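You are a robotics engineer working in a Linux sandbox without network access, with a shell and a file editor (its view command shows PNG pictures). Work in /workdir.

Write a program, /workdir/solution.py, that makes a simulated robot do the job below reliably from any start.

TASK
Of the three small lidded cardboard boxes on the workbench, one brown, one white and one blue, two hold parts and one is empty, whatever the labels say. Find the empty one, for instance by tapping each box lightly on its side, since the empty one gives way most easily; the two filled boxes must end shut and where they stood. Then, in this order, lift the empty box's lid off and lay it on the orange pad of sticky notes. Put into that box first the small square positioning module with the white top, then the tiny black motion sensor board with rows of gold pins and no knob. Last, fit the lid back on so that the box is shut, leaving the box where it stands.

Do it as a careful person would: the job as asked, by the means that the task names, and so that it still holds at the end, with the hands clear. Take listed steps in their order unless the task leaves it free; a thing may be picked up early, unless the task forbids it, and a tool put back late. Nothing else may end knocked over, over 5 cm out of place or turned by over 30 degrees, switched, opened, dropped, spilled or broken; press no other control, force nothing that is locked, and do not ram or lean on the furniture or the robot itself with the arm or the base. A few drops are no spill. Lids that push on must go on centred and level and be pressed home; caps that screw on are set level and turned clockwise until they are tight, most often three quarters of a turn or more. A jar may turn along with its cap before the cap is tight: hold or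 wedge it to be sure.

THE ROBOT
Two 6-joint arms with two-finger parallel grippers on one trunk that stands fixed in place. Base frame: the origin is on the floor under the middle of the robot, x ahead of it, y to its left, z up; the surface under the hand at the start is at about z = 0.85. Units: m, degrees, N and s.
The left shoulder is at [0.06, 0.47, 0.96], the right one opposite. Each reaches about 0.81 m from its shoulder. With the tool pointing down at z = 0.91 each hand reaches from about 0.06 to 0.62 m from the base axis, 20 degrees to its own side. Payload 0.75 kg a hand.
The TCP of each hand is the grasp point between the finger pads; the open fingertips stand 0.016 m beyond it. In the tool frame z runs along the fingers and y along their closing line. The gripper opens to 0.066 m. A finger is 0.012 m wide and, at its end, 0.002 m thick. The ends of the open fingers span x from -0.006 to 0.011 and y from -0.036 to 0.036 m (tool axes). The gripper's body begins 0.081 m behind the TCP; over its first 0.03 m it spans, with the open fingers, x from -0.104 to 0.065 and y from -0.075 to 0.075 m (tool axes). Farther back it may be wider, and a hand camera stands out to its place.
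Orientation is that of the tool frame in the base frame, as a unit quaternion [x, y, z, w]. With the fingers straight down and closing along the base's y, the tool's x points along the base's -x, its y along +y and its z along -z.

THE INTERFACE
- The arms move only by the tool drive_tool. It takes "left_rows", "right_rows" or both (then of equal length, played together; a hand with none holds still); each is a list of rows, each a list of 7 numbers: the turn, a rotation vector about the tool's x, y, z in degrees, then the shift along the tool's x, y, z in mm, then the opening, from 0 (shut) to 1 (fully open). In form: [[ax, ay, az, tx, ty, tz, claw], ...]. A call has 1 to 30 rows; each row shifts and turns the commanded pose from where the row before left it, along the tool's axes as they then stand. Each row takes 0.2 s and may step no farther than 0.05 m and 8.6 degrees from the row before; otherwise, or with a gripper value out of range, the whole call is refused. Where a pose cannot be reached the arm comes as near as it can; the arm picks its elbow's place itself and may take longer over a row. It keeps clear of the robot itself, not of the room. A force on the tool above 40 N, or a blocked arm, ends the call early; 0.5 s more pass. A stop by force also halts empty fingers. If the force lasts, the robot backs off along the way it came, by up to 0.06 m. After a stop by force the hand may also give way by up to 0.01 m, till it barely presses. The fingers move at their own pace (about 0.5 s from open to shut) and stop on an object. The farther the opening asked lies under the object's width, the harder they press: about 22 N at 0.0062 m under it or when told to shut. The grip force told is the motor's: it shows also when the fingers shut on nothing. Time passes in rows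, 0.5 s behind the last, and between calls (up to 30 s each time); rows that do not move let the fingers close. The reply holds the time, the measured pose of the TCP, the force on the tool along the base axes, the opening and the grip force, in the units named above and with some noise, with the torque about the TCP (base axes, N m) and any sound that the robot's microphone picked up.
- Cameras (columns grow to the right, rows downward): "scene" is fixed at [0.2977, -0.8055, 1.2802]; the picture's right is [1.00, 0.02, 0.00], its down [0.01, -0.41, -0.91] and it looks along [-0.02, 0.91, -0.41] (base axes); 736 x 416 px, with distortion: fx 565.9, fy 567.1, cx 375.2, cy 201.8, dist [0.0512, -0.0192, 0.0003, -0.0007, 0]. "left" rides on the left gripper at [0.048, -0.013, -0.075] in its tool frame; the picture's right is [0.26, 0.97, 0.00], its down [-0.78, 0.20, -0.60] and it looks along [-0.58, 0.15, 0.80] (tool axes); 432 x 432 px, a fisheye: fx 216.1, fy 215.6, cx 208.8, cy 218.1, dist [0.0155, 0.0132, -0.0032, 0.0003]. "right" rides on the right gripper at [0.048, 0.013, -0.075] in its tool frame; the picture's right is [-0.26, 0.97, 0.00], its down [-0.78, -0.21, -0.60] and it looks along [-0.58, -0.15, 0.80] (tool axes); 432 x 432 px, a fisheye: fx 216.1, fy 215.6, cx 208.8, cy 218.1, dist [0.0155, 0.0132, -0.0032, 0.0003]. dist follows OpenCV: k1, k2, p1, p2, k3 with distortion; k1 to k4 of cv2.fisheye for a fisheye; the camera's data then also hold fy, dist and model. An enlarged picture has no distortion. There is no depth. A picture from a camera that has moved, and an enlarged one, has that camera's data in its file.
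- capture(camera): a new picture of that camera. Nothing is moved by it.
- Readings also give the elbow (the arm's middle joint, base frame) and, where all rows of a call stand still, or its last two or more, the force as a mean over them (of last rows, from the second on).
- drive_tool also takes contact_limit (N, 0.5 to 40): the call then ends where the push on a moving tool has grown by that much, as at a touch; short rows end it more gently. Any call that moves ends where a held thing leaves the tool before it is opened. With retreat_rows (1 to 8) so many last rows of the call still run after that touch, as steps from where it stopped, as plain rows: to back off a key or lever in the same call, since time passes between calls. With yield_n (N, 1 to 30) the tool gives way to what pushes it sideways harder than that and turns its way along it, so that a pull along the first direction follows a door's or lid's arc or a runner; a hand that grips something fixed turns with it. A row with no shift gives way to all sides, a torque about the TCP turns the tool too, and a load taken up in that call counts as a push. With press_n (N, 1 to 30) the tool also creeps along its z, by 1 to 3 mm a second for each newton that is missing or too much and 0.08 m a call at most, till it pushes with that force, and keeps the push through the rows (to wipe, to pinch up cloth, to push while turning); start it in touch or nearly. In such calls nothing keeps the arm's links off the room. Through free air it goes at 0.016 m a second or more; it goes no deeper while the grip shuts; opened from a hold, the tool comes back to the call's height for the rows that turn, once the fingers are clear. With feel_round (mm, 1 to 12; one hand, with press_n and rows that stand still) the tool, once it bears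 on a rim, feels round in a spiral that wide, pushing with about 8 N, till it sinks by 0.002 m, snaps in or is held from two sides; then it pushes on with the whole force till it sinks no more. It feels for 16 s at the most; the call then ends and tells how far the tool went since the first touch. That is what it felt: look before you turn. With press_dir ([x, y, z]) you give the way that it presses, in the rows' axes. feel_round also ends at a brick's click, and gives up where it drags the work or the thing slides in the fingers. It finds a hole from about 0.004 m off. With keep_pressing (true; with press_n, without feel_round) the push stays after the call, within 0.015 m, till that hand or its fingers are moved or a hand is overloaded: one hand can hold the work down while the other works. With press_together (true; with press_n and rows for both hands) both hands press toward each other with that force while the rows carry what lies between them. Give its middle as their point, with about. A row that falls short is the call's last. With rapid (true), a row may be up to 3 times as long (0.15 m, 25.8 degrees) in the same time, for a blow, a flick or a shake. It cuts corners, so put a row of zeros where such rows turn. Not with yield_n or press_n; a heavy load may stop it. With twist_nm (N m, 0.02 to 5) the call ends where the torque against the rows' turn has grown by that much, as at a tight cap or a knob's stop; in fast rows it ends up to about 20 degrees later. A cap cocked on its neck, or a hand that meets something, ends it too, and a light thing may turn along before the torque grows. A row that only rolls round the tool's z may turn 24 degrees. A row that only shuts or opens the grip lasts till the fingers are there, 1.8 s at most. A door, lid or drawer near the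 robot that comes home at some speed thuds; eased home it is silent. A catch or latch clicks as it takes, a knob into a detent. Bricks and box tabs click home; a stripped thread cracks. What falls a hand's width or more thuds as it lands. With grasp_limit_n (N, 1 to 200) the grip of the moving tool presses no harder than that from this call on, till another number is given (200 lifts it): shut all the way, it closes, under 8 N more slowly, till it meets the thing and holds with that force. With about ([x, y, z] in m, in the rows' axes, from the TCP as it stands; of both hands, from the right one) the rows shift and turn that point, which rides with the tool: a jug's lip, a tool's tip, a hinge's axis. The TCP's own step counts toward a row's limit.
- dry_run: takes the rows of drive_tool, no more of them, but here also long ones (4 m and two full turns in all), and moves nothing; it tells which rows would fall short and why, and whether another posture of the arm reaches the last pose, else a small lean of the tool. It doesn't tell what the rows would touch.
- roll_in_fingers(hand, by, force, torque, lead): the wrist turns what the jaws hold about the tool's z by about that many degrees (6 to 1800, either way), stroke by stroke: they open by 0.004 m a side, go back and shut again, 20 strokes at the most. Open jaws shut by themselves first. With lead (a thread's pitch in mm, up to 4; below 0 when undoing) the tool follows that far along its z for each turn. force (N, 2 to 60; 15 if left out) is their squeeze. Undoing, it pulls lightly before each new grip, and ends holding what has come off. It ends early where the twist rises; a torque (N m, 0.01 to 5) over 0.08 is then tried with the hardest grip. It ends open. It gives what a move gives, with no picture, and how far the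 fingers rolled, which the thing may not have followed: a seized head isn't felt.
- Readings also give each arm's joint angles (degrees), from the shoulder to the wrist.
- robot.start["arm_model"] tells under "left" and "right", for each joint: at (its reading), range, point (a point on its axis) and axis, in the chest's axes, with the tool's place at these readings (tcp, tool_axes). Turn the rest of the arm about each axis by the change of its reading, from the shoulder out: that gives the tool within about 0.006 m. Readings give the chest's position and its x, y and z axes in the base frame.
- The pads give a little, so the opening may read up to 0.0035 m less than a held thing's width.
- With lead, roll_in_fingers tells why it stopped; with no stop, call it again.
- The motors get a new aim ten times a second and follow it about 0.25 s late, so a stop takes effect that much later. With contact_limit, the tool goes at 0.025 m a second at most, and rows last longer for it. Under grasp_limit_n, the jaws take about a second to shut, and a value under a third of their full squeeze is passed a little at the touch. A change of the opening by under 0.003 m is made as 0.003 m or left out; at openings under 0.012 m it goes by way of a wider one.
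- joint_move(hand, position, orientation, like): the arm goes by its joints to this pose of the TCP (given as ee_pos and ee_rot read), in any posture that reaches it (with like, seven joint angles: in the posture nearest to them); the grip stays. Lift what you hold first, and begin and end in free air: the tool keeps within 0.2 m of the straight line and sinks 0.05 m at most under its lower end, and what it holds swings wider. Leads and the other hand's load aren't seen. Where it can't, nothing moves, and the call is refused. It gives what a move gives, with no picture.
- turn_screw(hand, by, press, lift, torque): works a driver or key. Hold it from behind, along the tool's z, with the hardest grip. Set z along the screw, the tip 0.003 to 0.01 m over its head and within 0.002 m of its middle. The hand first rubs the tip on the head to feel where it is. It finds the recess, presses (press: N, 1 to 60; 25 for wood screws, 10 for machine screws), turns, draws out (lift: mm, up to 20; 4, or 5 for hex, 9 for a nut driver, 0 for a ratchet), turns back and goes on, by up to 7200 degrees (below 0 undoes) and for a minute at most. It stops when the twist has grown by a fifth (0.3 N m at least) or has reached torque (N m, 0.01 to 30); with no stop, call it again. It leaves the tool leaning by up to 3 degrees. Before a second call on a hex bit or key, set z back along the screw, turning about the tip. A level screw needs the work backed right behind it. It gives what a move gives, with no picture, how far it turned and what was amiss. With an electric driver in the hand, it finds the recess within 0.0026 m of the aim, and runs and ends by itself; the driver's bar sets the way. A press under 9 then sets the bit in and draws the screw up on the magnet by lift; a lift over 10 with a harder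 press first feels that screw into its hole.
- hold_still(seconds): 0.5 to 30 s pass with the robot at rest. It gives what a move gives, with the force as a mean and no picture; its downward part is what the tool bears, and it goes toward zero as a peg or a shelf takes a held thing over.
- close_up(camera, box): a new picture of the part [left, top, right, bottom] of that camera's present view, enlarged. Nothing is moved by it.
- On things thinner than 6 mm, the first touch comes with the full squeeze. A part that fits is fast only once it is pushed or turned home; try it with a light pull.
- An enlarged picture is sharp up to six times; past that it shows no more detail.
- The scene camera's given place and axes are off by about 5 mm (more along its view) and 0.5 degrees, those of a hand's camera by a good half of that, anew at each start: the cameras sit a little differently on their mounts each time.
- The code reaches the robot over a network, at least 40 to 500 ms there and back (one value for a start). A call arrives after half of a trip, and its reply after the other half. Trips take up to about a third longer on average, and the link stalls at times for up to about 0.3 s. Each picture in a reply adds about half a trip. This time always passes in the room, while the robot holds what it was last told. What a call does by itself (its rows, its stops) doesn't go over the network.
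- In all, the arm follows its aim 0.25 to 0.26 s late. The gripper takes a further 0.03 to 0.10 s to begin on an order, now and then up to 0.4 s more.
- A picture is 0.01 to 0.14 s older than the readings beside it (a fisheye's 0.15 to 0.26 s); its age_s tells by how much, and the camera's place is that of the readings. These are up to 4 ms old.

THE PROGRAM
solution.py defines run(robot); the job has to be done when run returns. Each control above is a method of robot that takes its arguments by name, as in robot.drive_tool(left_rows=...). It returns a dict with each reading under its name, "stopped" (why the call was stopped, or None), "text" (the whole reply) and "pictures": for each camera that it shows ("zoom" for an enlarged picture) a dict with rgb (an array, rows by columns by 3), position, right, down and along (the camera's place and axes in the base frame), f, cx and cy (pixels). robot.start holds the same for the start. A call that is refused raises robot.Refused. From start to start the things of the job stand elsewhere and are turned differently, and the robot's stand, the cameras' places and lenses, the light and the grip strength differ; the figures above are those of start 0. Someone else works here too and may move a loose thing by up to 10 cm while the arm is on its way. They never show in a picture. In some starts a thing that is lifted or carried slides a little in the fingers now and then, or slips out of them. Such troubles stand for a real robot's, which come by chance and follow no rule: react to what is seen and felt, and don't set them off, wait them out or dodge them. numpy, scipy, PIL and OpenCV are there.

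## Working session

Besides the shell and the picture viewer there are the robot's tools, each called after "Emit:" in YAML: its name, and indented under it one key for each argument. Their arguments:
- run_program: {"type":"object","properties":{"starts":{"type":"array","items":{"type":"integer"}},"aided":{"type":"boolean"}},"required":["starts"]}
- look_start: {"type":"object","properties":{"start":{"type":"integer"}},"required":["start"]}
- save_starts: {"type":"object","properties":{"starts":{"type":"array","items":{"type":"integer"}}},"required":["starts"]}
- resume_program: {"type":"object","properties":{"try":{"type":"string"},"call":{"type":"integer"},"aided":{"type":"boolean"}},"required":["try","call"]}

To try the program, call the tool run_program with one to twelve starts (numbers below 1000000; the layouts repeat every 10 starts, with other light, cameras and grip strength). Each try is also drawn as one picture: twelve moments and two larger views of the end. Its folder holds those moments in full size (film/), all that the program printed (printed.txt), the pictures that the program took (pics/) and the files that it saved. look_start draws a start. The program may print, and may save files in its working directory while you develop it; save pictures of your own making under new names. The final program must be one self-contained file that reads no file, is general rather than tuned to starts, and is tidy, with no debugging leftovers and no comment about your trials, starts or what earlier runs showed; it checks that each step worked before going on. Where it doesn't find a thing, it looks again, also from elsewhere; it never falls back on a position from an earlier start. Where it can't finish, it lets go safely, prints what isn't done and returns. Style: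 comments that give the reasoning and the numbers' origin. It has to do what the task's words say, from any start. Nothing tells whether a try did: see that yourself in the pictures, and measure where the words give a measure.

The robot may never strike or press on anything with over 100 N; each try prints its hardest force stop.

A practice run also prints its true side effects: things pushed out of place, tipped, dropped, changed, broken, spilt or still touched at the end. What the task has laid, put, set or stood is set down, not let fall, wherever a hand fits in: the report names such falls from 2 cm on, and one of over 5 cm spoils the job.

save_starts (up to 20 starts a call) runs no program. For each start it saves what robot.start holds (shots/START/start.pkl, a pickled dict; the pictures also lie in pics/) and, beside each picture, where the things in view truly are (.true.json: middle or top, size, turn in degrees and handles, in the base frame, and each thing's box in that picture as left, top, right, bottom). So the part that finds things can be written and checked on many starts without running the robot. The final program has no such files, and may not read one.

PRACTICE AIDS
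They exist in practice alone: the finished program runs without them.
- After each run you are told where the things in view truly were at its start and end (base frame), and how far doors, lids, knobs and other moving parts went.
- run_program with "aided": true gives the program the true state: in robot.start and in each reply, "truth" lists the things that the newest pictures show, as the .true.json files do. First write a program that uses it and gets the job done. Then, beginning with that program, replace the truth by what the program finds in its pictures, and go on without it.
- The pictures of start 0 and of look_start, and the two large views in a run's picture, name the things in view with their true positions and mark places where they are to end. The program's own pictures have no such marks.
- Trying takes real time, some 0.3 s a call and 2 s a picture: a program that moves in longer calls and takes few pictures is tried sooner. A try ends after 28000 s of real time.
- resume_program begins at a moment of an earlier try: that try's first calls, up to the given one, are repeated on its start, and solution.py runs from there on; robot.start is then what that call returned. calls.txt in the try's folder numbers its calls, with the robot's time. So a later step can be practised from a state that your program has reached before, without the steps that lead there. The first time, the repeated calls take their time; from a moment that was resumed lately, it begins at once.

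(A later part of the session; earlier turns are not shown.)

```bash
cd /workdir/dev && cat head.txt && cat p3_arm.py
```

```text
"""Packs a positioning module and a motion sensor board into the empty one of three lidded boxes.

The boxes weigh a few grams, and the arms' force readings hold newtons of friction, so a tap tells nothing.
Instead a lid is lifted and the box is looked into: a filled box is shut again, the empty one's lid goes on
the pad. Then the two parts go in, one at each end, and the lid is fitted back on.

Everything is found with the hand cameras, by fitting its known outline to enlarged pictures. The arms'
readings are some degrees off, so each thing is measured anew just before it is touched, and the lids and
the pad, which lie level at known heights, keep each arm's frame true. Every step ends with a look at its
result. After a slip, a miss or a thing that was moved, the step begins again with a search.
"""
# ---------------------------------------------------------------- the arms

FULL_OPENING = 66 * MM
PINCH = np.array([2.8, 0, 16]) * MM     # midway between the ends of the fingertips, in the tool frame
WRIST = np.array([0, 0, -0.2])          # where the wrist's axes meet, from the arm's model
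REACH = 0.58                            # of the wrist from the shoulder; at 0.606 the elbow is straight,
                                        # and near that its friction reads as a force that stops the arm
MOUNT = Pose(np.array([48.2, 12.8, -74.8]) * MM,        # the right camera; the left one is its mirror image
             np.array([[-0.2560, 0.9667, 0.0], [-0.7759, -0.2056, -0.5964], [-0.5766, -0.1525, 0.8027]]).T)


def finger(width, side, length):
    """Corners of a finger from the pinch: four at its 10 by 2 mm end, four `length` behind them."""
    end = np.array([[5, -0.1, 0], [-4.9, -0.1, 0], [-4.9, 2, 0], [5, 2, 0]]) * MM + [0, width / 2, 0]
    taper = np.array([[0.203, 0.096, -1], [-0.351, 0.096, -1], [-0.351, 0.426, -1], [0.203, 0.426, -1]])
    return np.r_[end, end + taper * length] * [1, side, 1]


def fingers(width):
    """Points along the edges of both fingers, up to over a box's height."""
    return np.concatenate([finger(width, side, length * MM) for side in (-1, 1) for length in range(5, 31, 5)])


class Arm:
    """One arm with its camera. All its poses are those of the pinch, in a frame that is kept level
    and at the right height by what the camera sees, since the readings are degrees off."""

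    JOINTS = [0, 1, 3, 4, 5, 6]         # the readings' third joint does not exist on this arm
    NOTABLE = np.array([0.02, 0.03, 0.03, 0.15, 0.15, 0.2]) * DEG       # turns that move the tool about 0.3 mm

    def __init__(self, robot, side):
        self.robot, self.side, self.sign = robot, side, 1 if side == "left" else -1
        model, chest = robot.start["arm_model"][side], np.array(robot.start["chest position"])
        self.model_angles = np.radians(model["at"])[self.JOINTS]
        self.model_points = np.array(model["point"])[self.JOINTS] + chest
        self.model_axes = unit(np.array(model["axis"])[self.JOINTS])
        self.model_tcp = np.array(model["tcp"]) + chest
        self.shoulder = self.model_points[1]
        mirror = np.diag([1, -self.sign, 1])
        self.mount = Pose(mirror @ MOUNT.p, Rotation.from_matrix(mirror @ MOUNT.R * [-self.sign, 1, 1]).as_matrix())
        self.camera = Pose(-PINCH) @ self.mount
        self.lens = robot.start["pictures"][side]
        self.level, self.roll, self.rise = np.eye(3), 0.0, 0.0
        self.learnt = np.zeros((2, 6))
        self.opening, self.load, self.ready = 1.0, None, False
        self.take(robot.start)
        self.aim, self.home = None, hand([0.28, 0.45 * self.sign, 1.07], np.pi)

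    def take(self, reply):
        self.reply = reply
        self.read = Pose(reply[self.side + "_ee_pos"], Rotation.from_quat(reply[self.side + "_ee_rot"]).as_matrix())
        self.joints = np.radians(reply[self.side + "_joint angles"])[self.JOINTS]
        self.width = reply[self.side + "_grip_width"]

    def plane(self, point):
        """Axes that turn with the first joint, as do the errors of the joints after it."""
        return turn(UP * np.arctan2(*(point - self.shoulder)[1::-1]))

    def corrected(self, read):
        plane = self.plane(read.p)
        return Pose(read.p + UP * self.rise, plane @ self.level @ plane.T @ read.R).spun(self.roll) @ Pose(PINCH)

    def as_read(self, pose):
        tool = (pose @ Pose(-PINCH)).spun(-self.roll)
        plane = self.plane(tool.p)
        return Pose(tool.p - UP * self.rise, plane @ self.level.T @ plane.T @ tool.R)

    @property
    def pose(self):
        return self.corrected(self.read)

    # -- reach

    def stretch(self, read):
        return np.linalg.norm(read(WRIST) - self.shoulder)

    def angles(self, read):
        """The tool's swing from upright (in the axes of its heading), that heading and the last
        joint's roll. The heading counts on from 'away from the shoulder', which the roll cannot pass."""
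        axis = np.cross(read.R[:, 2], UP)
        swing = axis / np.sinc(np.arcsin(min(1.0, np.linalg.norm(axis))) / np.pi)
        away = np.arctan2(*(read(WRIST) - self.shoulder)[1::-1])
        roll = (Pose(R=turn(-swing) @ read.R).yaw - away) % (2 * np.pi) - np.pi
        heading = away + np.pi + roll
        return swing @ turn(UP * heading), heading, roll

    def reaches(self, *poses, spare=0.0):
        """The roll keeps 15 degrees from its stop, and half a degree more for each millimetre to spare."""
        return all(0.2 + spare < self.stretch(read) < REACH - spare
                   and abs(self.angles(read)[2]) < (160 - 0.5 * spare / MM) * DEG for read in map(self.as_read, poses))

    def leaning(self, pose, spare=0.0):
        """The pose, tipped toward the shoulder as far as needed to be in reach."""
        axis = unit(np.cross(UP, self.shoulder - pose.p))
        for angle in np.arange(0, 41, 2) * DEG:
            tipped = pose.moved(np.r_[0, 0, 0, axis * angle])
            if self.stretch(self.as_read(tipped)) < REACH - spare:
                break
        return tipped

    # -- moving

    def jacobian(self, joints):
        chain, points, axes = Pose(), [], []
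        for point, axis, angle in zip(self.model_points, self.model_axes, joints - self.model_angles):
            points.append(chain(point))
            axes.append(chain.R @ axis)
            chain = chain @ Pose(point, turn(axis * angle)) @ Pose(-point)
        return np.c_[np.cross(axes, chain(self.model_tcp) - points), axes].T

    def lag(self, read):
        """How far each joint trails its command: by its sag under the arm's weight, and by its friction
        in the way it turns. Both grow as the arm stretches out; what is typical is refined on the way."""
        out = apart(read(WRIST), self.shoulder) - 0.45
        return self.learnt + DEG * np.array([[0, -1.27 - 3.1 * out, -0.3, 0, 0, 0],
                                             [0.16, 1.05 + 1.3 * out, 0.36, 0.22, 0.07, 0.17]])

    def between(self, first, last, step):
        """Readings on the straight way, each at most `step` and 7 degrees on from the one before."""
        (swing, heading, _), (last_swing, last_heading, _) = self.angles(first), self.angles(last)
        angle = np.linalg.norm(last_swing - swing) + abs(last_heading - heading)
        count = int(max(1, np.ceil(np.linalg.norm(last.p - first.p) / step), np.ceil(angle / (7 * DEG))))
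        ends = (first.p, last.p), (swing, last_swing), (heading, last_heading)
        stages = (np.linspace(a, b, count + 1)[1:] for a, b in ends)
        return [Pose(p, turn(UP * h) @ turn(s) @ hand(p, 0).R) for p, s, h in zip(*stages)]

    def send(self, aims, **options):
        """Drives through commanded poses, a row for each. Returns why it was stopped, if it was."""
        for k in range(0, len(aims), 30):
            rows = []
            for aim in aims[k:k + 30]:
                step = self.aim.inverse() @ aim
                rows.append(np.r_[turn_vector(step.R) / DEG, step.p / MM, self.opening].tolist())
                self.aim = aim
            self.take(self.robot.drive_tool(**{self.side + "_rows": rows}, **options))
            log("  force", np.linalg.norm(self.reply[self.side + "_ft_force"]), self.stretch(self.read) / MM)
            if self.reply["stopped"]:
                self.aim = self.read
                raise Trouble(f"the {self.side} arm was stopped: {self.reply['stopped']}")

    def wait(self):
        """Waits till arm and fingers are at rest. Both may go on for millimetres after a call, and a
        picture is a quarter of a second older than the readings."""
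        for _ in range(8):
            read, width = self.read, self.width
            self.send([self.aim])
            if np.linalg.norm(self.read.p - read.p) < 0.4 * MM and abs(self.width - width) < 0.6 * MM:
                break
            log("  waiting", (self.read.p - read.p) / MM, (self.width - width) / MM)

    def command(self, aim):
        """Goes to a pose in free air. Unlike the rows, this names the commanded pose outright, so that
        it is known exactly from then on; after a stop it is known only to about a centimetre."""
        self.take(self.robot.joint_move(hand=self.side, position=aim.p.tolist(),
                                        orientation=Rotation.from_matrix(aim.R).as_quat().tolist(),
                                        like=self.reply[self.side + "_joint angles"]))
        self.aim = aim

    def move(self, *targets, step=25 * MM, touching=False):
        """Moves through the targets on straight lines.

        A joint's lag is up to a centimetre at the tool. So each joint's command leads by its lag,
        and is eased back to the middle of its friction at the end, lest the joint creep on."""
        way, farthest = [self.read], max(REACH, self.stretch(self.read))
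        for target in targets:
            way += self.between(way[-1], self.as_read(target), step)
            farthest = max(farthest, self.stretch(way[-1]))
        way[1:-1] = [self.as_read(self.leaning(self.corrected(read), REACH - farthest - 2 * MM)) for read in way[1:-1]]
        joints, run, aims = self.joints, np.zeros(6), [self.aim]
        for here, there in zip(way, way[1:]):
            change = np.linalg.solve(self.jacobian(joints), here.to(there))
            joints = joints + change
            run = np.where(run * change > 0, run, 0) + change       # since the joint last turned back
            turning = np.sign(run) * (abs(run) > self.NOTABLE)
            sag, friction = self.lag(there)
            for goal in (here, there) if here is way[0] else (there,):
                aims += self.between(aims[-1], goal.moved(self.jacobian(joints) @ (sag + turning * friction)), 0.045)
        pushed = aims[-1]
        self.send(aims[1:] + [pushed] * 5 + self.between(pushed, way[-1].moved(self.jacobian(joints) @ sag), 0.045))
        self.wait()
        log("  miss", self.read.to(way[-1])[:3] / MM, int(touching))
        if not touching:
            trailing = np.linalg.solve(self.jacobian(self.joints), self.read.to(pushed))
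            surprise = np.clip(trailing - sag - turning * friction, -0.5 * DEG, 0.5 * DEG)
            self.learnt = np.clip(self.learnt + surprise * [0.3 * abs(turning), 0.2 * turning], -0.5 * DEG, 0.5 * DEG)
        return self.read.to(way[-1])

    def settle(self, target, tolerance=1.2 * MM, early=0.0):
        """Moves to the target and corrects what is left, as long as that is over the tolerance. In the
        end it is content to have come to rest `early`, so much above it."""
        for tries_left in range(5)[::-1]:
            miss = self.move(target, step=10 * MM)
            off = max(np.hypot(*miss[:2]), miss[2], -miss[2] - early * (tries_left < 3))
            if off < tolerance and np.linalg.norm(miss[3:]) < 1.5 * DEG:
                return
            if off > tolerance + (3 + 1.5 * tries_left) * MM:       # more than friction: something is in the way
                raise Trouble(f"the {self.side} hand stays {off / MM:.0f} mm off its aim")

    def grip(self, width, force=200):
        self.opening = min(1.0, width / FULL_OPENING)
        self.send([self.aim] * 3, grasp_limit_n=force)
        self.wait()

    # -- seeing

    def view(self, picture):
        view = View(picture, self.pose @ self.camera)
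        view.read = self.read
        for side in (-1, 1):
            view.hide(self.pose(finger(self.width, side, 0.05)))
        if self.load is not None:
            view.hide(self.pose(self.load))
        return view

    def wide_view(self):
        return self.view(self.robot.capture(camera=self.side)["pictures"][self.side])

    def close_view(self, points, margin):
        """An enlarged picture that holds the points with a margin. The enlargement covers the
        asked box after undistortion, so that box is solved for."""
        q = (self.pose @ self.camera).inverse()(points)
        depth = np.maximum(q[:, 2:], 0.02)
        wanted = np.r_[((q[:, :2] - margin) / depth).min(0), ((q[:, :2] + margin) / depth).max(0)]
        lens = View(self.lens, Pose())
        matrix = np.r_[np.c_[np.diag(lens.f), lens.c], [[0, 0, 1]]]

        def window(box):
            border = np.stack(np.meshgrid(np.linspace(box[0], box[2], 3), np.linspace(box[1], box[3], 3)), -1)
            rays = cv2.fisheye.undistortPoints(border.reshape(-1, 1, 2), matrix, lens.dist)[:, 0]
            return np.r_[rays.min(0), rays.max(0)]

        middle = lens.project(np.r_[(wanted[:2] + wanted[2:]) / 2, 1])
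        box = least_squares(lambda b: window(b) - wanted, np.r_[middle - 10, middle + 10]).x
        limit = np.array(lens.hidden.shape[::-1])
        low = np.clip(np.rint(box[:2]), 0, limit - 8)
        box = [int(b) for b in np.r_[low, np.clip(np.rint(box[2:]), low + 8, limit)]]
        return self.view(self.robot.close_up(camera=self.side, box=box)["pictures"]["zoom"])

    def calibrate_camera(self):
        """Finds where the camera sits on the hand, to millimetres unknown, from how it sees the
        ends of the open fingers against the bright bench. Returns whether it did."""
        views, edges, rays = [], [], []
        shifts = np.stack(np.meshgrid(*[np.arange(-150, 151, 3)] * 2), -1).reshape(-1, 1, 2)
        for side in (-1, 1):
            view = self.close_view(self.pose(finger(self.width, side, 12 * MM)), 9 * MM)
            view.pose, view.hidden[:] = self.camera, 0
            outline = finger(self.width, side, 15 * MM)[[[7, 3], [0, 1], [1, 5]]]
            # First the shift in the picture that makes the outline dark inside and bright outside.
            uv = view.project(np.linspace(outline[:, 0], outline[:, 1], 22, axis=1)[:, 1:-1])
            outward = unit(np.gradient(uv, axis=1))[..., ::-1] * [-side, side]
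            grey = np.log(cv2.GaussianBlur(view.rgb.mean(2), (0, 0), 2) + 20)
            outside, inside = (view.sample(shifts + (uv + k * outward).reshape(-1, 2), grey) for k in (6, -6))
            shift = shifts[np.minimum(outside - inside, 0.7).mean(1).argmax(), 0]
            tip = outline[1].mean(0)
            ray = view.pose.R @ unit(np.r_[(view.project(tip) + shift - view.c) / view.f, 1])
            views.append(view)
            edges.extend(outline[:, None])
            rays.append((np.eye(3) - np.outer(ray, ray), tip))
        # The camera is where the lines of sight to the two tips meet; the edges then refine that.
        eye = np.linalg.solve(sum(across for across, _ in rays), sum(across @ tip for across, tip in rays))
        doubt = 5 * MM, 0.1 * DEG, 0.1 * DEG
        seen, quality = fit_outline(views, lambda *_: edges, Pose(self.camera.p - eye), doubt, 1.5 * MM)
        if quality < 0.7 or np.linalg.norm(seen.p) > 15 * MM:
            return False
        self.camera = seen.inverse() @ self.camera
        return True

    def set_level(self, top, height):
        """Corrects the frame by a face that is known to be level and at this height, as it was just
        fitted. Returns the face's pose in the corrected frame."""
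        seen = self.pose.inverse() @ top
        self.level = turn(np.cross(top.R[:, 2], UP) @ self.plane(self.read.p)) @ self.level
        top = self.pose @ seen
        self.rise += height - top.p[2]
        return flat(top.p, top.yaw, height)

    def set_roll(self, top, top_before, hand_before):
        """Corrects the hand's roll by a level face that was just seen from two places: with a false
        roll, it seems to have moved across the line between them. Returns the face's pose."""
        seen = self.pose.inverse() @ top
        lever = ((top_before.p - hand_before.p) - (top.p - self.pose.p)) * [1, 1, 0]
        self.roll += np.cross(lever, top_before.p - top.p)[2] / (lever @ lever)
        return self.set_level(self.pose @ seen, top.p[2])
```

View /workdir/runs/079_start275/film.png

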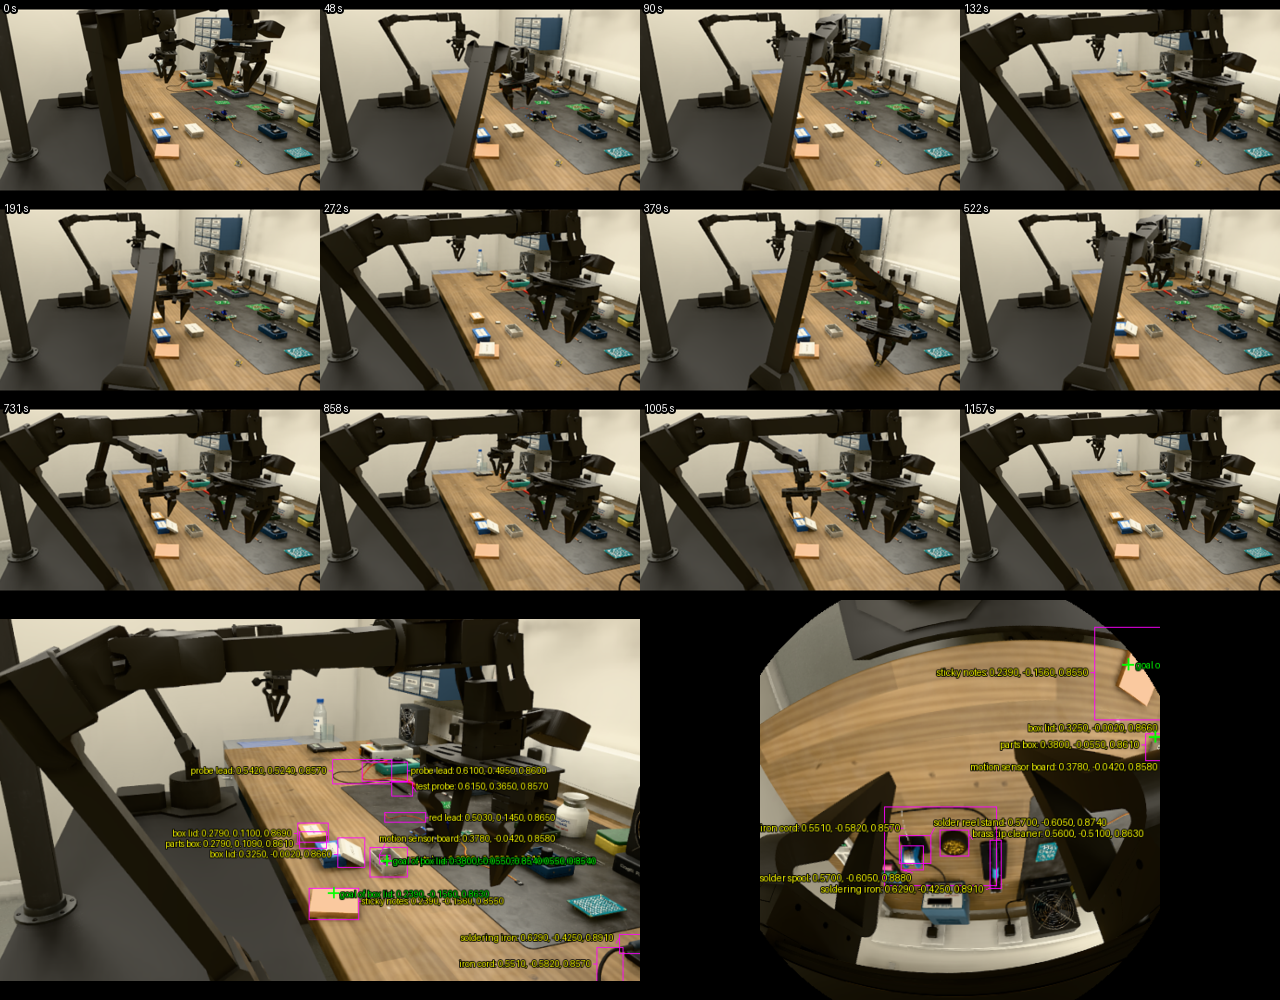

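```bash
cd /workdir/dev && cat p5_job.py
```

```text
# ---------------------------------------------------------------- the job

TRIES = 12          # for each step
ROOM = 1.5 * MM     # the least that the fingers keep from other things
AMPLE = 8 * MM      # and what they keep where they can, as the arm's aim is some millimetres off
FAR = 100           # the cost, in degrees of lean, of a place out of reach, which takes a stop on the way

# Rows of places from which the left hand searches, as x, ys and heading; the right hand's are their mirror
# image. Between its fingertips and the picture's edge, a hand has the whole of a thing as large as the pad in
# view over a strip only 10 cm wide. So the first three rows lie 8 cm apart, and cover the bench from its front
# edge on. The last two look from the side, at what a box hides.
STATIONS = [(x, (0.08, 0.25, 0.42), 180) for x in (0.37, 0.29, 0.45)]
STATIONS += [(0.4, (0.02, 0.17, 0.34, 0.51), 90), (0.5, (0.1, 0.27, 0.44), 90)]
AHEAD = (0.35, 0.0)     # where a search begins if nothing better is known


class Job:
    def __init__(self, robot):
        self.arms = [Arm(robot, side) for side in ("left", "right")]
        self.boxes = [Box(colour) for colour in ("white", "blue", "brown")]
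        self.pad = Pad("pad of sticky notes", BENCH + PAD[2])
        self.parts = [Module("positioning module"), Sensor("motion sensor board")]
        self.loose = [box.lid for box in self.boxes] + [self.pad] + self.parts
        self.arm = self.arms[1]                 # the one at work; it is parked before the other moves
        self.held, self.grip = None, None       # what it holds, and that thing's pose in the hand
        self.origin = None                      # where that thing was taken from
        self.misses = 0                         # searches that did not find everything

    # -- getting about

    def travel(self, target):
        """Goes over everything on the bench to the target. An empty hand goes higher and faster."""
        here = self.arm.pose
        height = CARRY + (0 if self.held else min(0.03, apart(here.p, target.p) / 3))
        way = [pose.level_with(height) for pose in (here, target) if pose.p[2] < height]
        self.arm.move(*way, target, step=20 * MM if self.held else 35 * MM)

    def park(self):
        self.travel(self.arm.corrected(self.arm.home))
        self.arm.command(self.arm.home)

    def use(self, arm):
        if arm is not self.arm:
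            self.park()
            self.arm = arm
            arm.command(arm.home)

    def go_over(self, box):
        """Brings a hand close over a box, with all of it in view: the one that has to lean and roll least."""
        options = []
        for arm, spin in product([arm for arm in self.arms if arm.ready], (0, np.pi)):
            pose = box.lookout(arm, hand(box.pose.p, box.pose.yaw + spin))
            options.append((pose.tilt + 0.3 * abs(arm.angles(pose)[2]) + 0.2 * (arm is not self.arm), arm, pose))
        _, arm, pose = min(options, key=lambda option: option[0])
        self.use(arm)
        self.travel(pose)

    # -- finding

    def stations(self, near, rows=STATIONS):
        """Places to search from, row by row, and in each row the nearest first. After a miss they lie
        3 cm off, each time in a new direction, so that no search repeats another."""
        shift = turn(UP * self.misses * 137 * DEG)[0] * (0.03 if self.misses else 0)
        for x, ys, heading in rows:
            poses = [(arm, hand(shift + [x, y * arm.sign, 1.04], heading * arm.sign * DEG))
                     for arm in self.arms for y in ys]
            for arm, pose in sorted(poses, key=lambda entry: apart(entry[1].p, near)):
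                yield arm, arm.leaning(pose)

    def close_view(self, thing, points, margin):
        """An enlarged picture of where a thing is thought to be. A box hides a part behind it."""
        view = self.arm.close_view(points, margin)
        for box in (box for box in self.boxes if box.pose and thing in self.parts):
            crossing = box.pose.inverse()(onto_height(view.pose.p, points.mean(0), box.pose.p[2]))
            if (abs(crossing) > LID / 2)[:2].any():
                view.hide(box.pose(corners(BOX)))
        return view

    def note(self, thing, pose):
        """Takes note of where a thing was seen, if it was. One that lies level keeps the arm's frame true."""
        if pose:
            thing.place(self.arm.set_level(pose, thing.rest) if thing.rest else pose)
            thing.seen_from = self.arm, self.arm.pose, (self.arm.level, self.arm.roll, self.arm.rise)
        log("  note", thing.name, pose, self.arm.side, "level", turn_vector(self.arm.level)[:2] / DEG, "rise", self.arm.rise / MM)
        return pose is not None

    def scan(self, things):
        """Looks for the things from where the hand is, and yields those that it finds."""
        wide, close = self.arm.wide_view(), {}
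        keep("wide", wide)
        for thing in things:
            radius = (30 if thing.upset and thing in self.parts else 15) * MM
            for point in thing.guesses(wide):
                if tuple(point) not in close:
                    around = point + corners(0.85 * np.hypot(*thing.size[:2]))
                    close[tuple(point)] = self.close_view(thing, around, radius)
                    keep("scan " + thing.name, close[tuple(point)], point=point)
                view = close[tuple(point)]
                pose = thing.see(view, Pose(point), radius)
                # The arm's frame may have been corrected since the picture was taken.
                if self.note(thing, pose and self.arm.pose @ self.arm.camera @ view.pose.inverse() @ pose):
                    yield thing
                    break

    def search(self, things):
        """Searches for those of the things whose place is not known. Returns those that it missed."""
        known = [thing.pose.p for thing in things if thing.lost and thing.pose]
        for arm, pose in self.stations(known[0] if known else AHEAD):
            lost = [thing for thing in things if thing.lost]
            if lost and arm.ready:
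                self.use(arm)
                self.travel(pose)
                list(self.scan(lost))
        missed = [thing for thing in things if thing.lost]
        self.misses += bool(missed)
        return missed

    def find(self, *things):
        missed = self.search(things)
        if missed:
            raise Trouble("not found: " + ", ".join(thing.name for thing in missed))

    def sight(self, thing, slack):
        """Measures a thing from where the hand is. Returns the view if it is within the slack of where
        it was expected; if not, what was planned no longer holds."""
        expected = thing.pose
        view = self.close_view(thing, expected(block(thing.size)), slack)
        keep("look " + thing.name, view, expected=expected)
        if not self.note(thing, thing.see(view, expected, slack)):
            thing.lost = True
            list(self.scan([thing]))
        elif apart(thing.pose.p, expected.p) < slack and abs((expected.inverse() @ thing.pose).yaw) < 20 * DEG:
            view.pose = self.arm.pose @ self.arm.camera
            return view
        return None

    def look(self, thing, slack):
        view = self.sight(thing, slack)
        if not view:
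            raise Trouble(f"the {thing.name} is not where it was expected")
        return view

    def look_again(self, thing, pose, slack):
        """Moves on with the hand turned alike, and measures anew the thing that was just measured.
        If that lies level, the two sights give the hand's roll."""
        before = thing.pose, self.arm.pose
        self.arm.move(pose)
        self.look(thing, slack + apart(pose.p, before[1].p) / 10)      # what a roll that is 6 degrees off adds
        log("  again", thing.name, before[0].inverse() @ thing.pose)
        if thing.rest:
            thing.place(self.arm.set_roll(thing.pose, *before))
            log("roll", self.arm.side, self.arm.roll / DEG)

    def prepare(self):
        """Calibrates each arm: its camera on its fingers, and its frame on a lid or the pad."""
        for arm in (arm for arm in self.arms if not arm.ready):
            self.use(arm)
            calibrated = arm.calibrate_camera()
            log("calibrated", arm.side, calibrated, (arm.camera.p + PINCH - arm.mount.p) / MM)
            stations = self.stations(AHEAD, STATIONS[:2])
            for pose in (pose for owner, pose in stations if owner is arm and not arm.ready):
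                self.travel(pose)
                calibrated = calibrated or arm.calibrate_camera()
                mark = calibrated and next(self.scan([thing for thing in self.loose if thing.rest]), None)
                if mark:
                    self.align(mark)

    def align(self, mark):
        """Looks at a level thing from either side of it, with the hand turned alike."""
        arm = self.arm
        middle = arm.leaning(hand(mark.pose.p + 0.07 * UP, arm.sign * np.pi / 2) @ Pose([-0.025, 0, 0]), 30 * MM)
        self.travel(middle @ Pose([0, -0.03, 0]))
        self.look(mark, 30 * MM)
        self.look_again(mark, middle @ Pose([0, 0.03, 0]), 15 * MM)
        arm.ready = True

    # -- planning

    def clearance(self, thing, points):
        """How far the points stay from the other things; below 0 within them. Height counts fivefold,
        since the fingertips pass only 1.5 mm over what a lid lies on."""
        others = [other for other in self.loose + self.boxes if other is not thing and other.pose and not other.lost]
        return min(np.c_[abs(local[:, :2]) - other.size[:2] / 2, 5 * local[:, 2]].max(1).min()
                   for other in others for local in [other.pose.inverse()(points)])

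    def room_at(self, thing, place):
        """The room, at most ample, that the thing and the fingers have at a place. The bench is known to be
        there from the foremost box to the hindmost thing, and is taken to go on for 10 cm to either side.
        Beyond that the room dwindles to nothing in 24 mm, which is as far as a box reaches from its middle."""
        seen = np.array([other.pose.p[:2] for other in self.loose + self.boxes if other.pose])
        low = min(box.pose.p[0] for box in self.boxes if box.pose), seen[:, 1].min() - 0.1
        beyond = max(0, *(low - place.p[:2]), *(place.p[:2] - seen.max(0) - [0.01, 0.1]))
        grasps = (place.level_with(BENCH + thing.size[2]) @ hand(thing.pinch, heading) for heading in thing.headings)
        return min(AMPLE - beyond / 3, self.clearance(thing, footprint(place, thing.size)),
                   max(self.clearance(thing, grasp(fingers(thing.width + 2 * thing.gap))) for grasp in grasps))

    def vantage(self, thing, target, arm, pose, spare=0.0):
        """Where the hand looks at a target from before it takes a pose there, or None if that or the pose
        is out of reach. What it holds may slip out, so it keeps behind the foremost thing on the bench."""
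        front = min(other.pose.p[0] for other in self.loose + self.boxes if other.pose) - 10 * MM
        for place in thing.lookouts(arm, pose, target):
            if place.p[0] > front and arm.reaches(pose, spare=spare) and arm.reaches(place, spare=spare - 10 * MM):
                return place
        return None

    def spot(self, thing, target, arm, grip, start, spare=0.0):
        """The best pose for a hand that comes from the start to put a thing on or into a target, after its cost."""
        options = [(cost + 0.05 * np.linalg.norm(start.to(pose)[3:]) / DEG, pose)
                   for cost, pose in thing.spots(arm, grip, target) if self.vantage(thing, target, arm, pose, spare)]
        return min(options, key=lambda option: option[0], default=(FAR, None))

    def plan(self, thing, targets):
        """The arm and the grasp, in the thing's axes, that take it to the targets with the least lean
        and with room for the fingers. A hand leans only about its closing line, so both fingers stay as deep."""
        options, slope = [], abs(thing.pose.R[2, 1])
        arms = [arm for arm in self.arms if arm.ready]
        for arm, heading, lean in product(arms, thing.headings, np.arange(-25, 36, 2.5) * DEG):
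            # A leaning fingertip's corner, and the lower finger at a sloping thing, dip toward the bench.
            grasp = hand(thing.pinch + UP * (4 * MM * abs(np.sin(lean)) + 0.6 * thing.gap * slope), heading, lean)
            pose = thing.pose @ grasp
            if arm.reaches(pose.raised(LOOK), spare=10 * MM) and self.vantage(thing, thing, arm, pose, 10 * MM):
                room = self.clearance(thing, pose(fingers(thing.width + 2 * thing.gap)))
                cost = pose.tilt / DEG + 5 * max(0, AMPLE - room) / MM + FAR * (room < ROOM)
                cost += sum(self.spot(thing, target, arm, grasp.inverse(), pose, 10 * MM)[0] for target in targets)
                options.append((cost + 2 * (arm is not self.arm) + 20 * apart(pose.p, arm.shoulder), arm, grasp, room))
        cost, arm, grasp, room = min(options, key=lambda option: option[0], default=(FAR, None, None, ROOM))
        log("plan", thing.name, cost, arm and arm.side, arm and thing.pose @ grasp, room / MM)
        # Sloping sideways by over 16 degrees, it has the lower finger meet the bench.
        if (room < ROOM or slope > np.sin(16 * DEG)) and self.push_clear(thing):
            raise Trouble(f"the fingers had no room at the {thing.name}, so it was pushed along")
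        if arm is None or room < -3 * MM:
            thing.lost = True
            raise Trouble(f"there is no way to get at the {thing.name}")
        return arm, grasp

    def pushes(self, thing):
        """The ways to push a thing toward a place with room: their cost, the arm, and its first and last pose.
        Pushed at one point, a thing turns aside more and more, so a push ends after 4 cm for a new look."""
        body = thing.pose(block(thing.size))
        here = flat(thing.pose.p, thing.pose.yaw, max(BENCH, body[:, 2].min() - 2 * MM) + 3 * MM)
        tight = min(self.clearance(thing, footprint(here, thing.size)), 2 * MM) - 4 * MM
        for heading in here.yaw + np.arange(24) * 15 * DEG:
            way, across = turn(UP * heading).T[:2]
            gained, length = 0, None
            for distance in np.arange(10, 131, 5) * MM:
                place = Pose(here.p + way * distance, here.R)
                if gained == AMPLE or self.clearance(thing, footprint(place, thing.size)) < tight:
                    break
                if self.room_at(thing, place) > gained:
                    gained, length = self.room_at(thing, place), distance
            behind = ((body - here.p) @ way).min() - 3 * MM
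            for arm, aside, spin in product(self.arms, np.array([0, -0.3, 0.3]) * thing.width, (-np.pi / 2, np.pi / 2)):
                if length and arm.ready:
                    stops = np.r_[np.arange(-8 * MM, length, 12 * MM), length]
                    points = here.p + way * (behind + stops[:, None]) + across * aside
< truncated lines 257-260 >
... cost = length / MM + 3 * abs(aside) / MM + poses[0].tilt / DEG + 10 * max(0, 5 - room / MM)
                        cost += 15 * abs(np.sin(2 * (heading - here.yaw))) + 50 * (AMPLE - gained) / MM
                        yield cost, arm, poses[0], poses[:5][-1]

    # -- handling

    def take(self, thing, *targets):
        """Picks a thing up so that it can be brought to any of the targets."""
        self.find(thing, *targets)
        arm, grasp = self.plan(thing, targets)
        self.use(arm)
        self.travel(self.vantage(thing, thing, arm, thing.pose @ grasp))
        arm.grip(thing.width + 2 * thing.gap)
        self.look(thing, 20 * MM)
        self.look_again(thing, (thing.pose @ grasp).raised(LOOK), 8 * MM)
        arm.settle((thing.pose @ grasp).raised(HOVER), 2 * MM)
        thing.rest = None
        arm.settle(thing.pose @ grasp, early=3 * MM * (thing in self.parts))     # the fingertips may meet the bench
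        arm.grip(0, thing.squeeze)
        log("gripped", thing.name, arm.width / MM, arm.pose.inverse() @ thing.pose)
        if abs(arm.width - thing.width) > thing.play:
            arm.grip(thing.width + 2 * thing.gap)
            raise Trouble(f"the fingers did not get hold of the {thing.name}")
        self.held, self.grip, self.origin = thing, arm.pose.inverse() @ thing.pose, thing.pose
        self.grip.p[1] = 0      # the fingers centre it
        arm.move(arm.pose.raised(10 * MM), step=4 * MM, touching=True)
        arm.move(arm.pose.level_with(max(CARRY, arm.pose.p[2])))
        self.regard()

    def push_clear(self, thing):
        """Pushes a thing away from what it lies against or leans on, with the tips of the shut fingers.
        Returns whether there was a way to."""
        _, arm, first, last = min(self.pushes(thing), key=lambda push: push[0], default=(None,) * 4)
        if arm is None:
            return False
        log("push", thing.name, arm.side, first, last)
        self.use(arm)
        before = thing.pose
        self.travel(first.level_with(CARRY + 15 * MM))
        self.sight(thing, 20 * MM)
        arm.grip(0, thing.squeeze)
        first, last = (Pose(pose.p + (thing.pose.p - before.p) * [1, 1, 0], pose.R) for pose in (first, last))
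        arm.settle(first.raised(20 * MM), 2 * MM)
        arm.settle(first, 1.5 * MM)
        thing.pose, thing.rest, thing.lost = Pose(thing.pose.p + last.p - first.p, thing.pose.R), None, True
        arm.move(last, step=5 * MM, touching=True)
        arm.move(Pose(last.p + 5 * MM * unit(first.p - last.p), last.R), touching=True)
        return True

    def regard(self):
        """Measures how the held thing sits in the fingers, where it may slide."""
        thing, arm = self.held, self.arm
        expected, arm.load = arm.pose @ self.grip, None
        view = arm.close_view(expected(block(thing.size)), 8 * MM)
        keep("held " + thing.name, view, expected=expected)
        pose = thing.see(view, expected, 8 * MM, held=True)
        log("regard", thing.name, pose and expected.inverse() @ pose.spun_toward(expected, thing.period))
        if thing in self.parts:     # the fingers hide so much of it that only its direction is sure
            point = pose.p if pose else expected.p
            height = expected.p[2] + np.clip(point[2] - expected.p[2], -3 * MM, MM)
            pose = Pose(onto_height(view.pose.p, point, height), expected.R)
        if not pose:
            raise Trouble(f"the {thing.name} does not sit right in the fingers")
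        self.grip = arm.pose.inverse() @ pose.spun_toward(expected)
        arm.load = self.grip(block(thing.size))

    def aim(self, target):
        """The hand's pose that puts the held thing on or into the target."""
        pose = self.spot(self.held, target, self.arm, self.grip, self.arm.pose)[1]
        if pose is None:
            self.put_aside(target.pose.p)
            raise Trouble(f"the {target.name} is too far to get to in one go")
        return pose

    def bring(self, target):
        """Carries the held thing up to the target, and measures both there. Returns the view of the target."""
        for _ in range(3):
            self.travel(self.vantage(self.held, target, self.arm, self.aim(target)))
            self.regard()
            view = self.sight(target, 20 * MM)
            if view:
                return view
            if target.lost:
                break
        raise Trouble(f"the {target.name} is not where it was expected")

    def release(self, gap):
        """Opens the fingers by the gap and draws them up."""
        thing, arm = self.held, self.arm
        thing.pose, self.held, arm.load = arm.pose @ self.grip, None, None
        arm.grip(arm.width + gap)
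        arm.move(arm.pose.raised(LOOK), step=8 * MM, touching=True)
        arm.grip(FULL_OPENING)

    def set_down(self, pose):
        self.travel(pose.raised(8 * MM))
        self.arm.settle(pose.raised(8 * MM), 2 * MM)
        self.arm.move(pose.raised(-MM), step=3 * MM, touching=True)
        self.release(10 * MM)

    def put_aside(self, near):
        """Sets the held thing down on the free piece of bench that is nearest to a point."""
        thing, arm = self.held, self.arm
        shifts = [(x, y, 0) for x in np.arange(-0.2, 0.2, 0.01) for y in np.arange(-0.4, 0.4, 0.01)]
        for shift in sorted(shifts, key=np.linalg.norm):
            place = flat(near + shift, (arm.pose @ self.grip).yaw, BENCH + thing.size[2])
            pose = place @ self.grip.inverse()
            if self.room_at(thing, place) == AMPLE and arm.reaches(pose.raised(LOOK), spare=10 * MM):
                return self.set_down(pose)
        raise Trouble(f"there is no room to set the {thing.name} down")

    def recover(self):
        """After a trouble: puts back what is still held, gives up for lost what has slipped out, and parks."""
        thing, arm = self.held, self.arm
        arm.move(arm.pose.level_with(max(CARRY, arm.pose.p[2])), step=8 * MM, touching=True)
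        arm.command(arm.aim)
        if thing:
            arm.grip(0, thing.squeeze)
            if arm.width > 4 * MM:
                self.set_down(self.origin @ self.grip.inverse())
            else:
                thing.pose, thing.lost, self.held, arm.load = arm.pose @ self.grip, True, None, None
        arm.grip(FULL_OPENING)
        self.park()

    def check_lid(self, lid, target):
        """Looks whether the lid that was just let go lies level on the target. One that rides on a
        box's rim has a corner 6.5 mm too high, and is 5 degrees off unless it rides on all of it."""
        self.look(lid, 12 * MM)
        seat = target.pose.raised(target.lid_rise)
        off = abs(lid.pose(corners(LID))[:, 2] - seat.p[2]).max()
        log("check", lid.name, seat.spun_toward(lid.pose, target.period).inverse() @ lid.pose, off / MM)
        if lid.pose.tilt > 2.8 * DEG or off > 4.5 * MM or apart(lid.pose.p, seat.p) > 12 * MM:
            raise Trouble(f"the {lid.name} does not sit right on the {target.name}")
        lid.rest = SHUT_TOP if target is lid.box else target.rest + target.lid_rise
        self.note(lid, lid.pose)

    def fit_lid(self, box):
        """The lid has half a millimetre of play, less than the arm's aim. So it goes on like a shoe
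        box's: tipped, one corner hooked over the box's corner, drawn against it and lowered level."""
        arm = self.arm
        # From 4 cm short of its place, the lid still leaves half of the box in view.
        self.look_again(box, (self.aim(box) @ Pose([-0.04, 0, 0])).level_with(arm.pose.p[2]), 8 * MM)
        self.regard()
        rim = box.pose.spun_toward(self.aim(box) @ self.grip)
        corner = np.r_[np.sign(rim.inverse()(arm.shoulder)[:2]), 0]     # the nearest: tipping then saves reach
        axis = unit(np.cross(UP, corner * BOX[[1, 0, 2]]))              # the diagonal across that corner

        # A failed try may have shifted the box. This one then slides it back, but by less than half
        # its width, so that a lid that has not caught still stays on top.
        box.stood = box.stood or rim
        box.pose = rim.moved(rim.to(box.stood.spun_toward(rim)) / max(1, box.shift() / (20 * MM)))

        def at(beyond, depth, tilt, rim=rim):
            """The lid's low corner so many mm beyond the box's on both sides and under its rim."""
            pivot = Pose(corner * (BOX / 2 + beyond * MM) - UP * depth * MM, turn(axis * tilt * DEG))
            return rim @ pivot @ Pose(UP * LID[2] - corner * BOX / 2) @ self.grip.inverse()

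        # Under 1 mm deep the corner does not hook; from 6 mm the lid rests on the rim and drags the box
        # along. It truly goes about a millimetre deeper than reckoned; further tries vary the depth.
        depth = (2.2, 1.2, 3.2)[box.fittings % 3]
        box.fittings += 1
        arm.move(at(6, -28, 13), step=15 * MM)      # high over the rim, as a long move may end 13 mm too low
        arm.move(at(6, -15, 13), step=10 * MM)
        arm.settle(at(6, -5, 13), 2 * MM)
        arm.settle(at(6, depth, 13))
        arm.settle(at(1, depth, 13))
        # From here on it is drawn without a step back, and too far, so that it stays in touch while it
        # is lowered. The light box slides along, and is taken back.
        arm.move(at(-3, depth, 13), touching=True)
        arm.move(*[at(-3 - 7 * k, depth + 2 * k ** 3, 13 * (1 - k)) for k in np.arange(1, 7) / 6], touching=True)
        arm.move(at(1, 5.5, 0, box.pose), step=4 * MM, touching=True)
        arm.move(at(1, 9, 0, box.pose), step=4 * MM, touching=True)     # 2.5 mm past home, to press it on
        self.release(14 * MM)
        self.check_lid(box.lid, box)
        log("shift", box.shift() / MM)
        if box.shift() > 15 * MM:       # the two arms' measurements differ by up to a centimetre
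            raise Trouble(f"the {box.name} is {box.shift() / MM:.0f} mm from where it stood")

    # -- the steps

    def survey(self):
        """Finds everything, so that the fingers can keep clear of it. What is still missing in the end
        is searched for by the step that needs it, if any does."""
        for arm in self.arms:
            arm.command(arm.home)
        for _ in range(3):
            self.prepare()
            if not self.search(self.loose):
                break
        # A search may see only part of a lid, which is too poor a sight for keep_shut() to compare with.
        for box in (box for box in self.boxes[1:] if not box.lid.lost):
            self.go_over(box)
            self.sight(box.lid, 20 * MM)

    def open_if_empty(self, box):
        """Lifts the lid and looks into the box. An empty box's lid goes on the pad, any other back on."""
        self.take(box.lid, *{None: (box, self.pad), True: (self.pad,), False: (box,)}[box.empty])
        if not box.empty:
            # Shadows on bare card make up to 5 % of detail, a few parts 25 % or more.
            box.empty = bool(box.contents(self.bring(box))[0][0] < 0.14)
            print(f"The {box.name} is {'empty' if box.empty else 'filled'}.")
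        if box.empty:
            self.bring(self.pad)
            self.set_down(self.aim(self.pad))
            self.check_lid(box.lid, self.pad)
        else:
            self.fit_lid(box)

    def has_come_in(self, box):
        """Looks whether there is more in the box than before."""
        self.find(box)
        self.go_over(box)
        filling, end = box.contents(self.look(box, 20 * MM))
        # Each part adds 10 % or more of detail; the sensor, if it fell upside down, as much of darkness.
        if all(filling < box.filling + [0.06, 0.09]):
            return False
        box.filling, box.taken_end = filling, end
        return True

    def put_in(self, part, box):
        if part.lost and self.has_come_in(box):
            return
        self.take(part, box)
        self.bring(box)
        pose = self.aim(box)
        log("in box", box.pose.inverse() @ pose @ self.grip, box.pose.inverse() @ pose)
        self.travel(pose.level_with(CARRY))
        self.arm.settle(pose.level_with(box.pose.p[2] + 12 * MM), 1.5 * MM)
        # It may come to rest on the other part, if that lies amiss, but not on the rim.
        if abs(self.arm.move(pose, step=10 * MM, touching=True)[2]) > 8 * MM:
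            raise Trouble(f"the {part.name} does not go into the {box.name}")
        self.release(RELEASE)
        part.lost = True
        if not self.has_come_in(box):
            raise Trouble(f"the {part.name} is not in the {box.name}")

    def shut(self, box):
        self.take(box.lid, box)
        self.bring(box)
        self.fit_lid(box)

    def keep_shut(self, box):
        """Looks whether a box is still shut, since a light touch at its edge levers a lid up, and shuts it if
        not. It is seen from the same pose and in the same frame as before, so the readings' errors drop out."""
        lid = box.lid
        if lid.rest != SHUT_TOP:
            return self.shut(box)
        self.find(lid)
        arm, pose, frame = lid.seen_from
        self.use(arm)
        arm.level, arm.roll, arm.rise = frame
        self.travel(pose)
        lid.rest = None
        self.check_lid(lid, box)

    def attempt(self, step, *things):
        """Does a step. Each one begins by finding what it needs, so after a trouble it can begin anew."""
        for count in range(TRIES):
            try:
                log("STEP", step.__name__, *[thing.name for thing in things], self.arm.reply["clock"])
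                if count:
                    self.recover()
                return step(*things)
            except Trouble as trouble:
                print(f"Trouble: {trouble}.")
                log("TROUBLE", trouble)
                for thing in things:
                    thing.upset = True
        raise Trouble(f"no success in {TRIES} tries")


def run(robot):
    job = Job(robot)
    to_do = ["find the empty box and lay its lid on the pad", "put the positioning module in",
             "put the motion sensor board in", "fit the lid back on", "see that the filled boxes are still shut"]
    try:
        job.attempt(job.survey)
        for box in job.boxes:
            job.attempt(job.open_if_empty, box)
            if box.empty:
                break
        else:
            raise Trouble("none of the boxes looks empty")
        to_do.pop(0)
        for part in job.parts:
            job.attempt(job.put_in, part, box)
            to_do.pop(0)
        job.attempt(job.shut, box)
        to_do.pop(0)
        for other in job.boxes:
            if other is not box:
                job.attempt(job.keep_shut, other)
        print(f"Done: both parts are in the {box.name}, and all three boxes are shut.")
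    except (Trouble, robot.Refused) as trouble:
        print(f"Giving up ({trouble}). Not done: {'; '.join(to_do)}.")
    try:
        job.recover()
    except (Trouble, robot.Refused) as trouble:
        print(f"The {job.arm.side} hand could not be cleared: {trouble}.")
```

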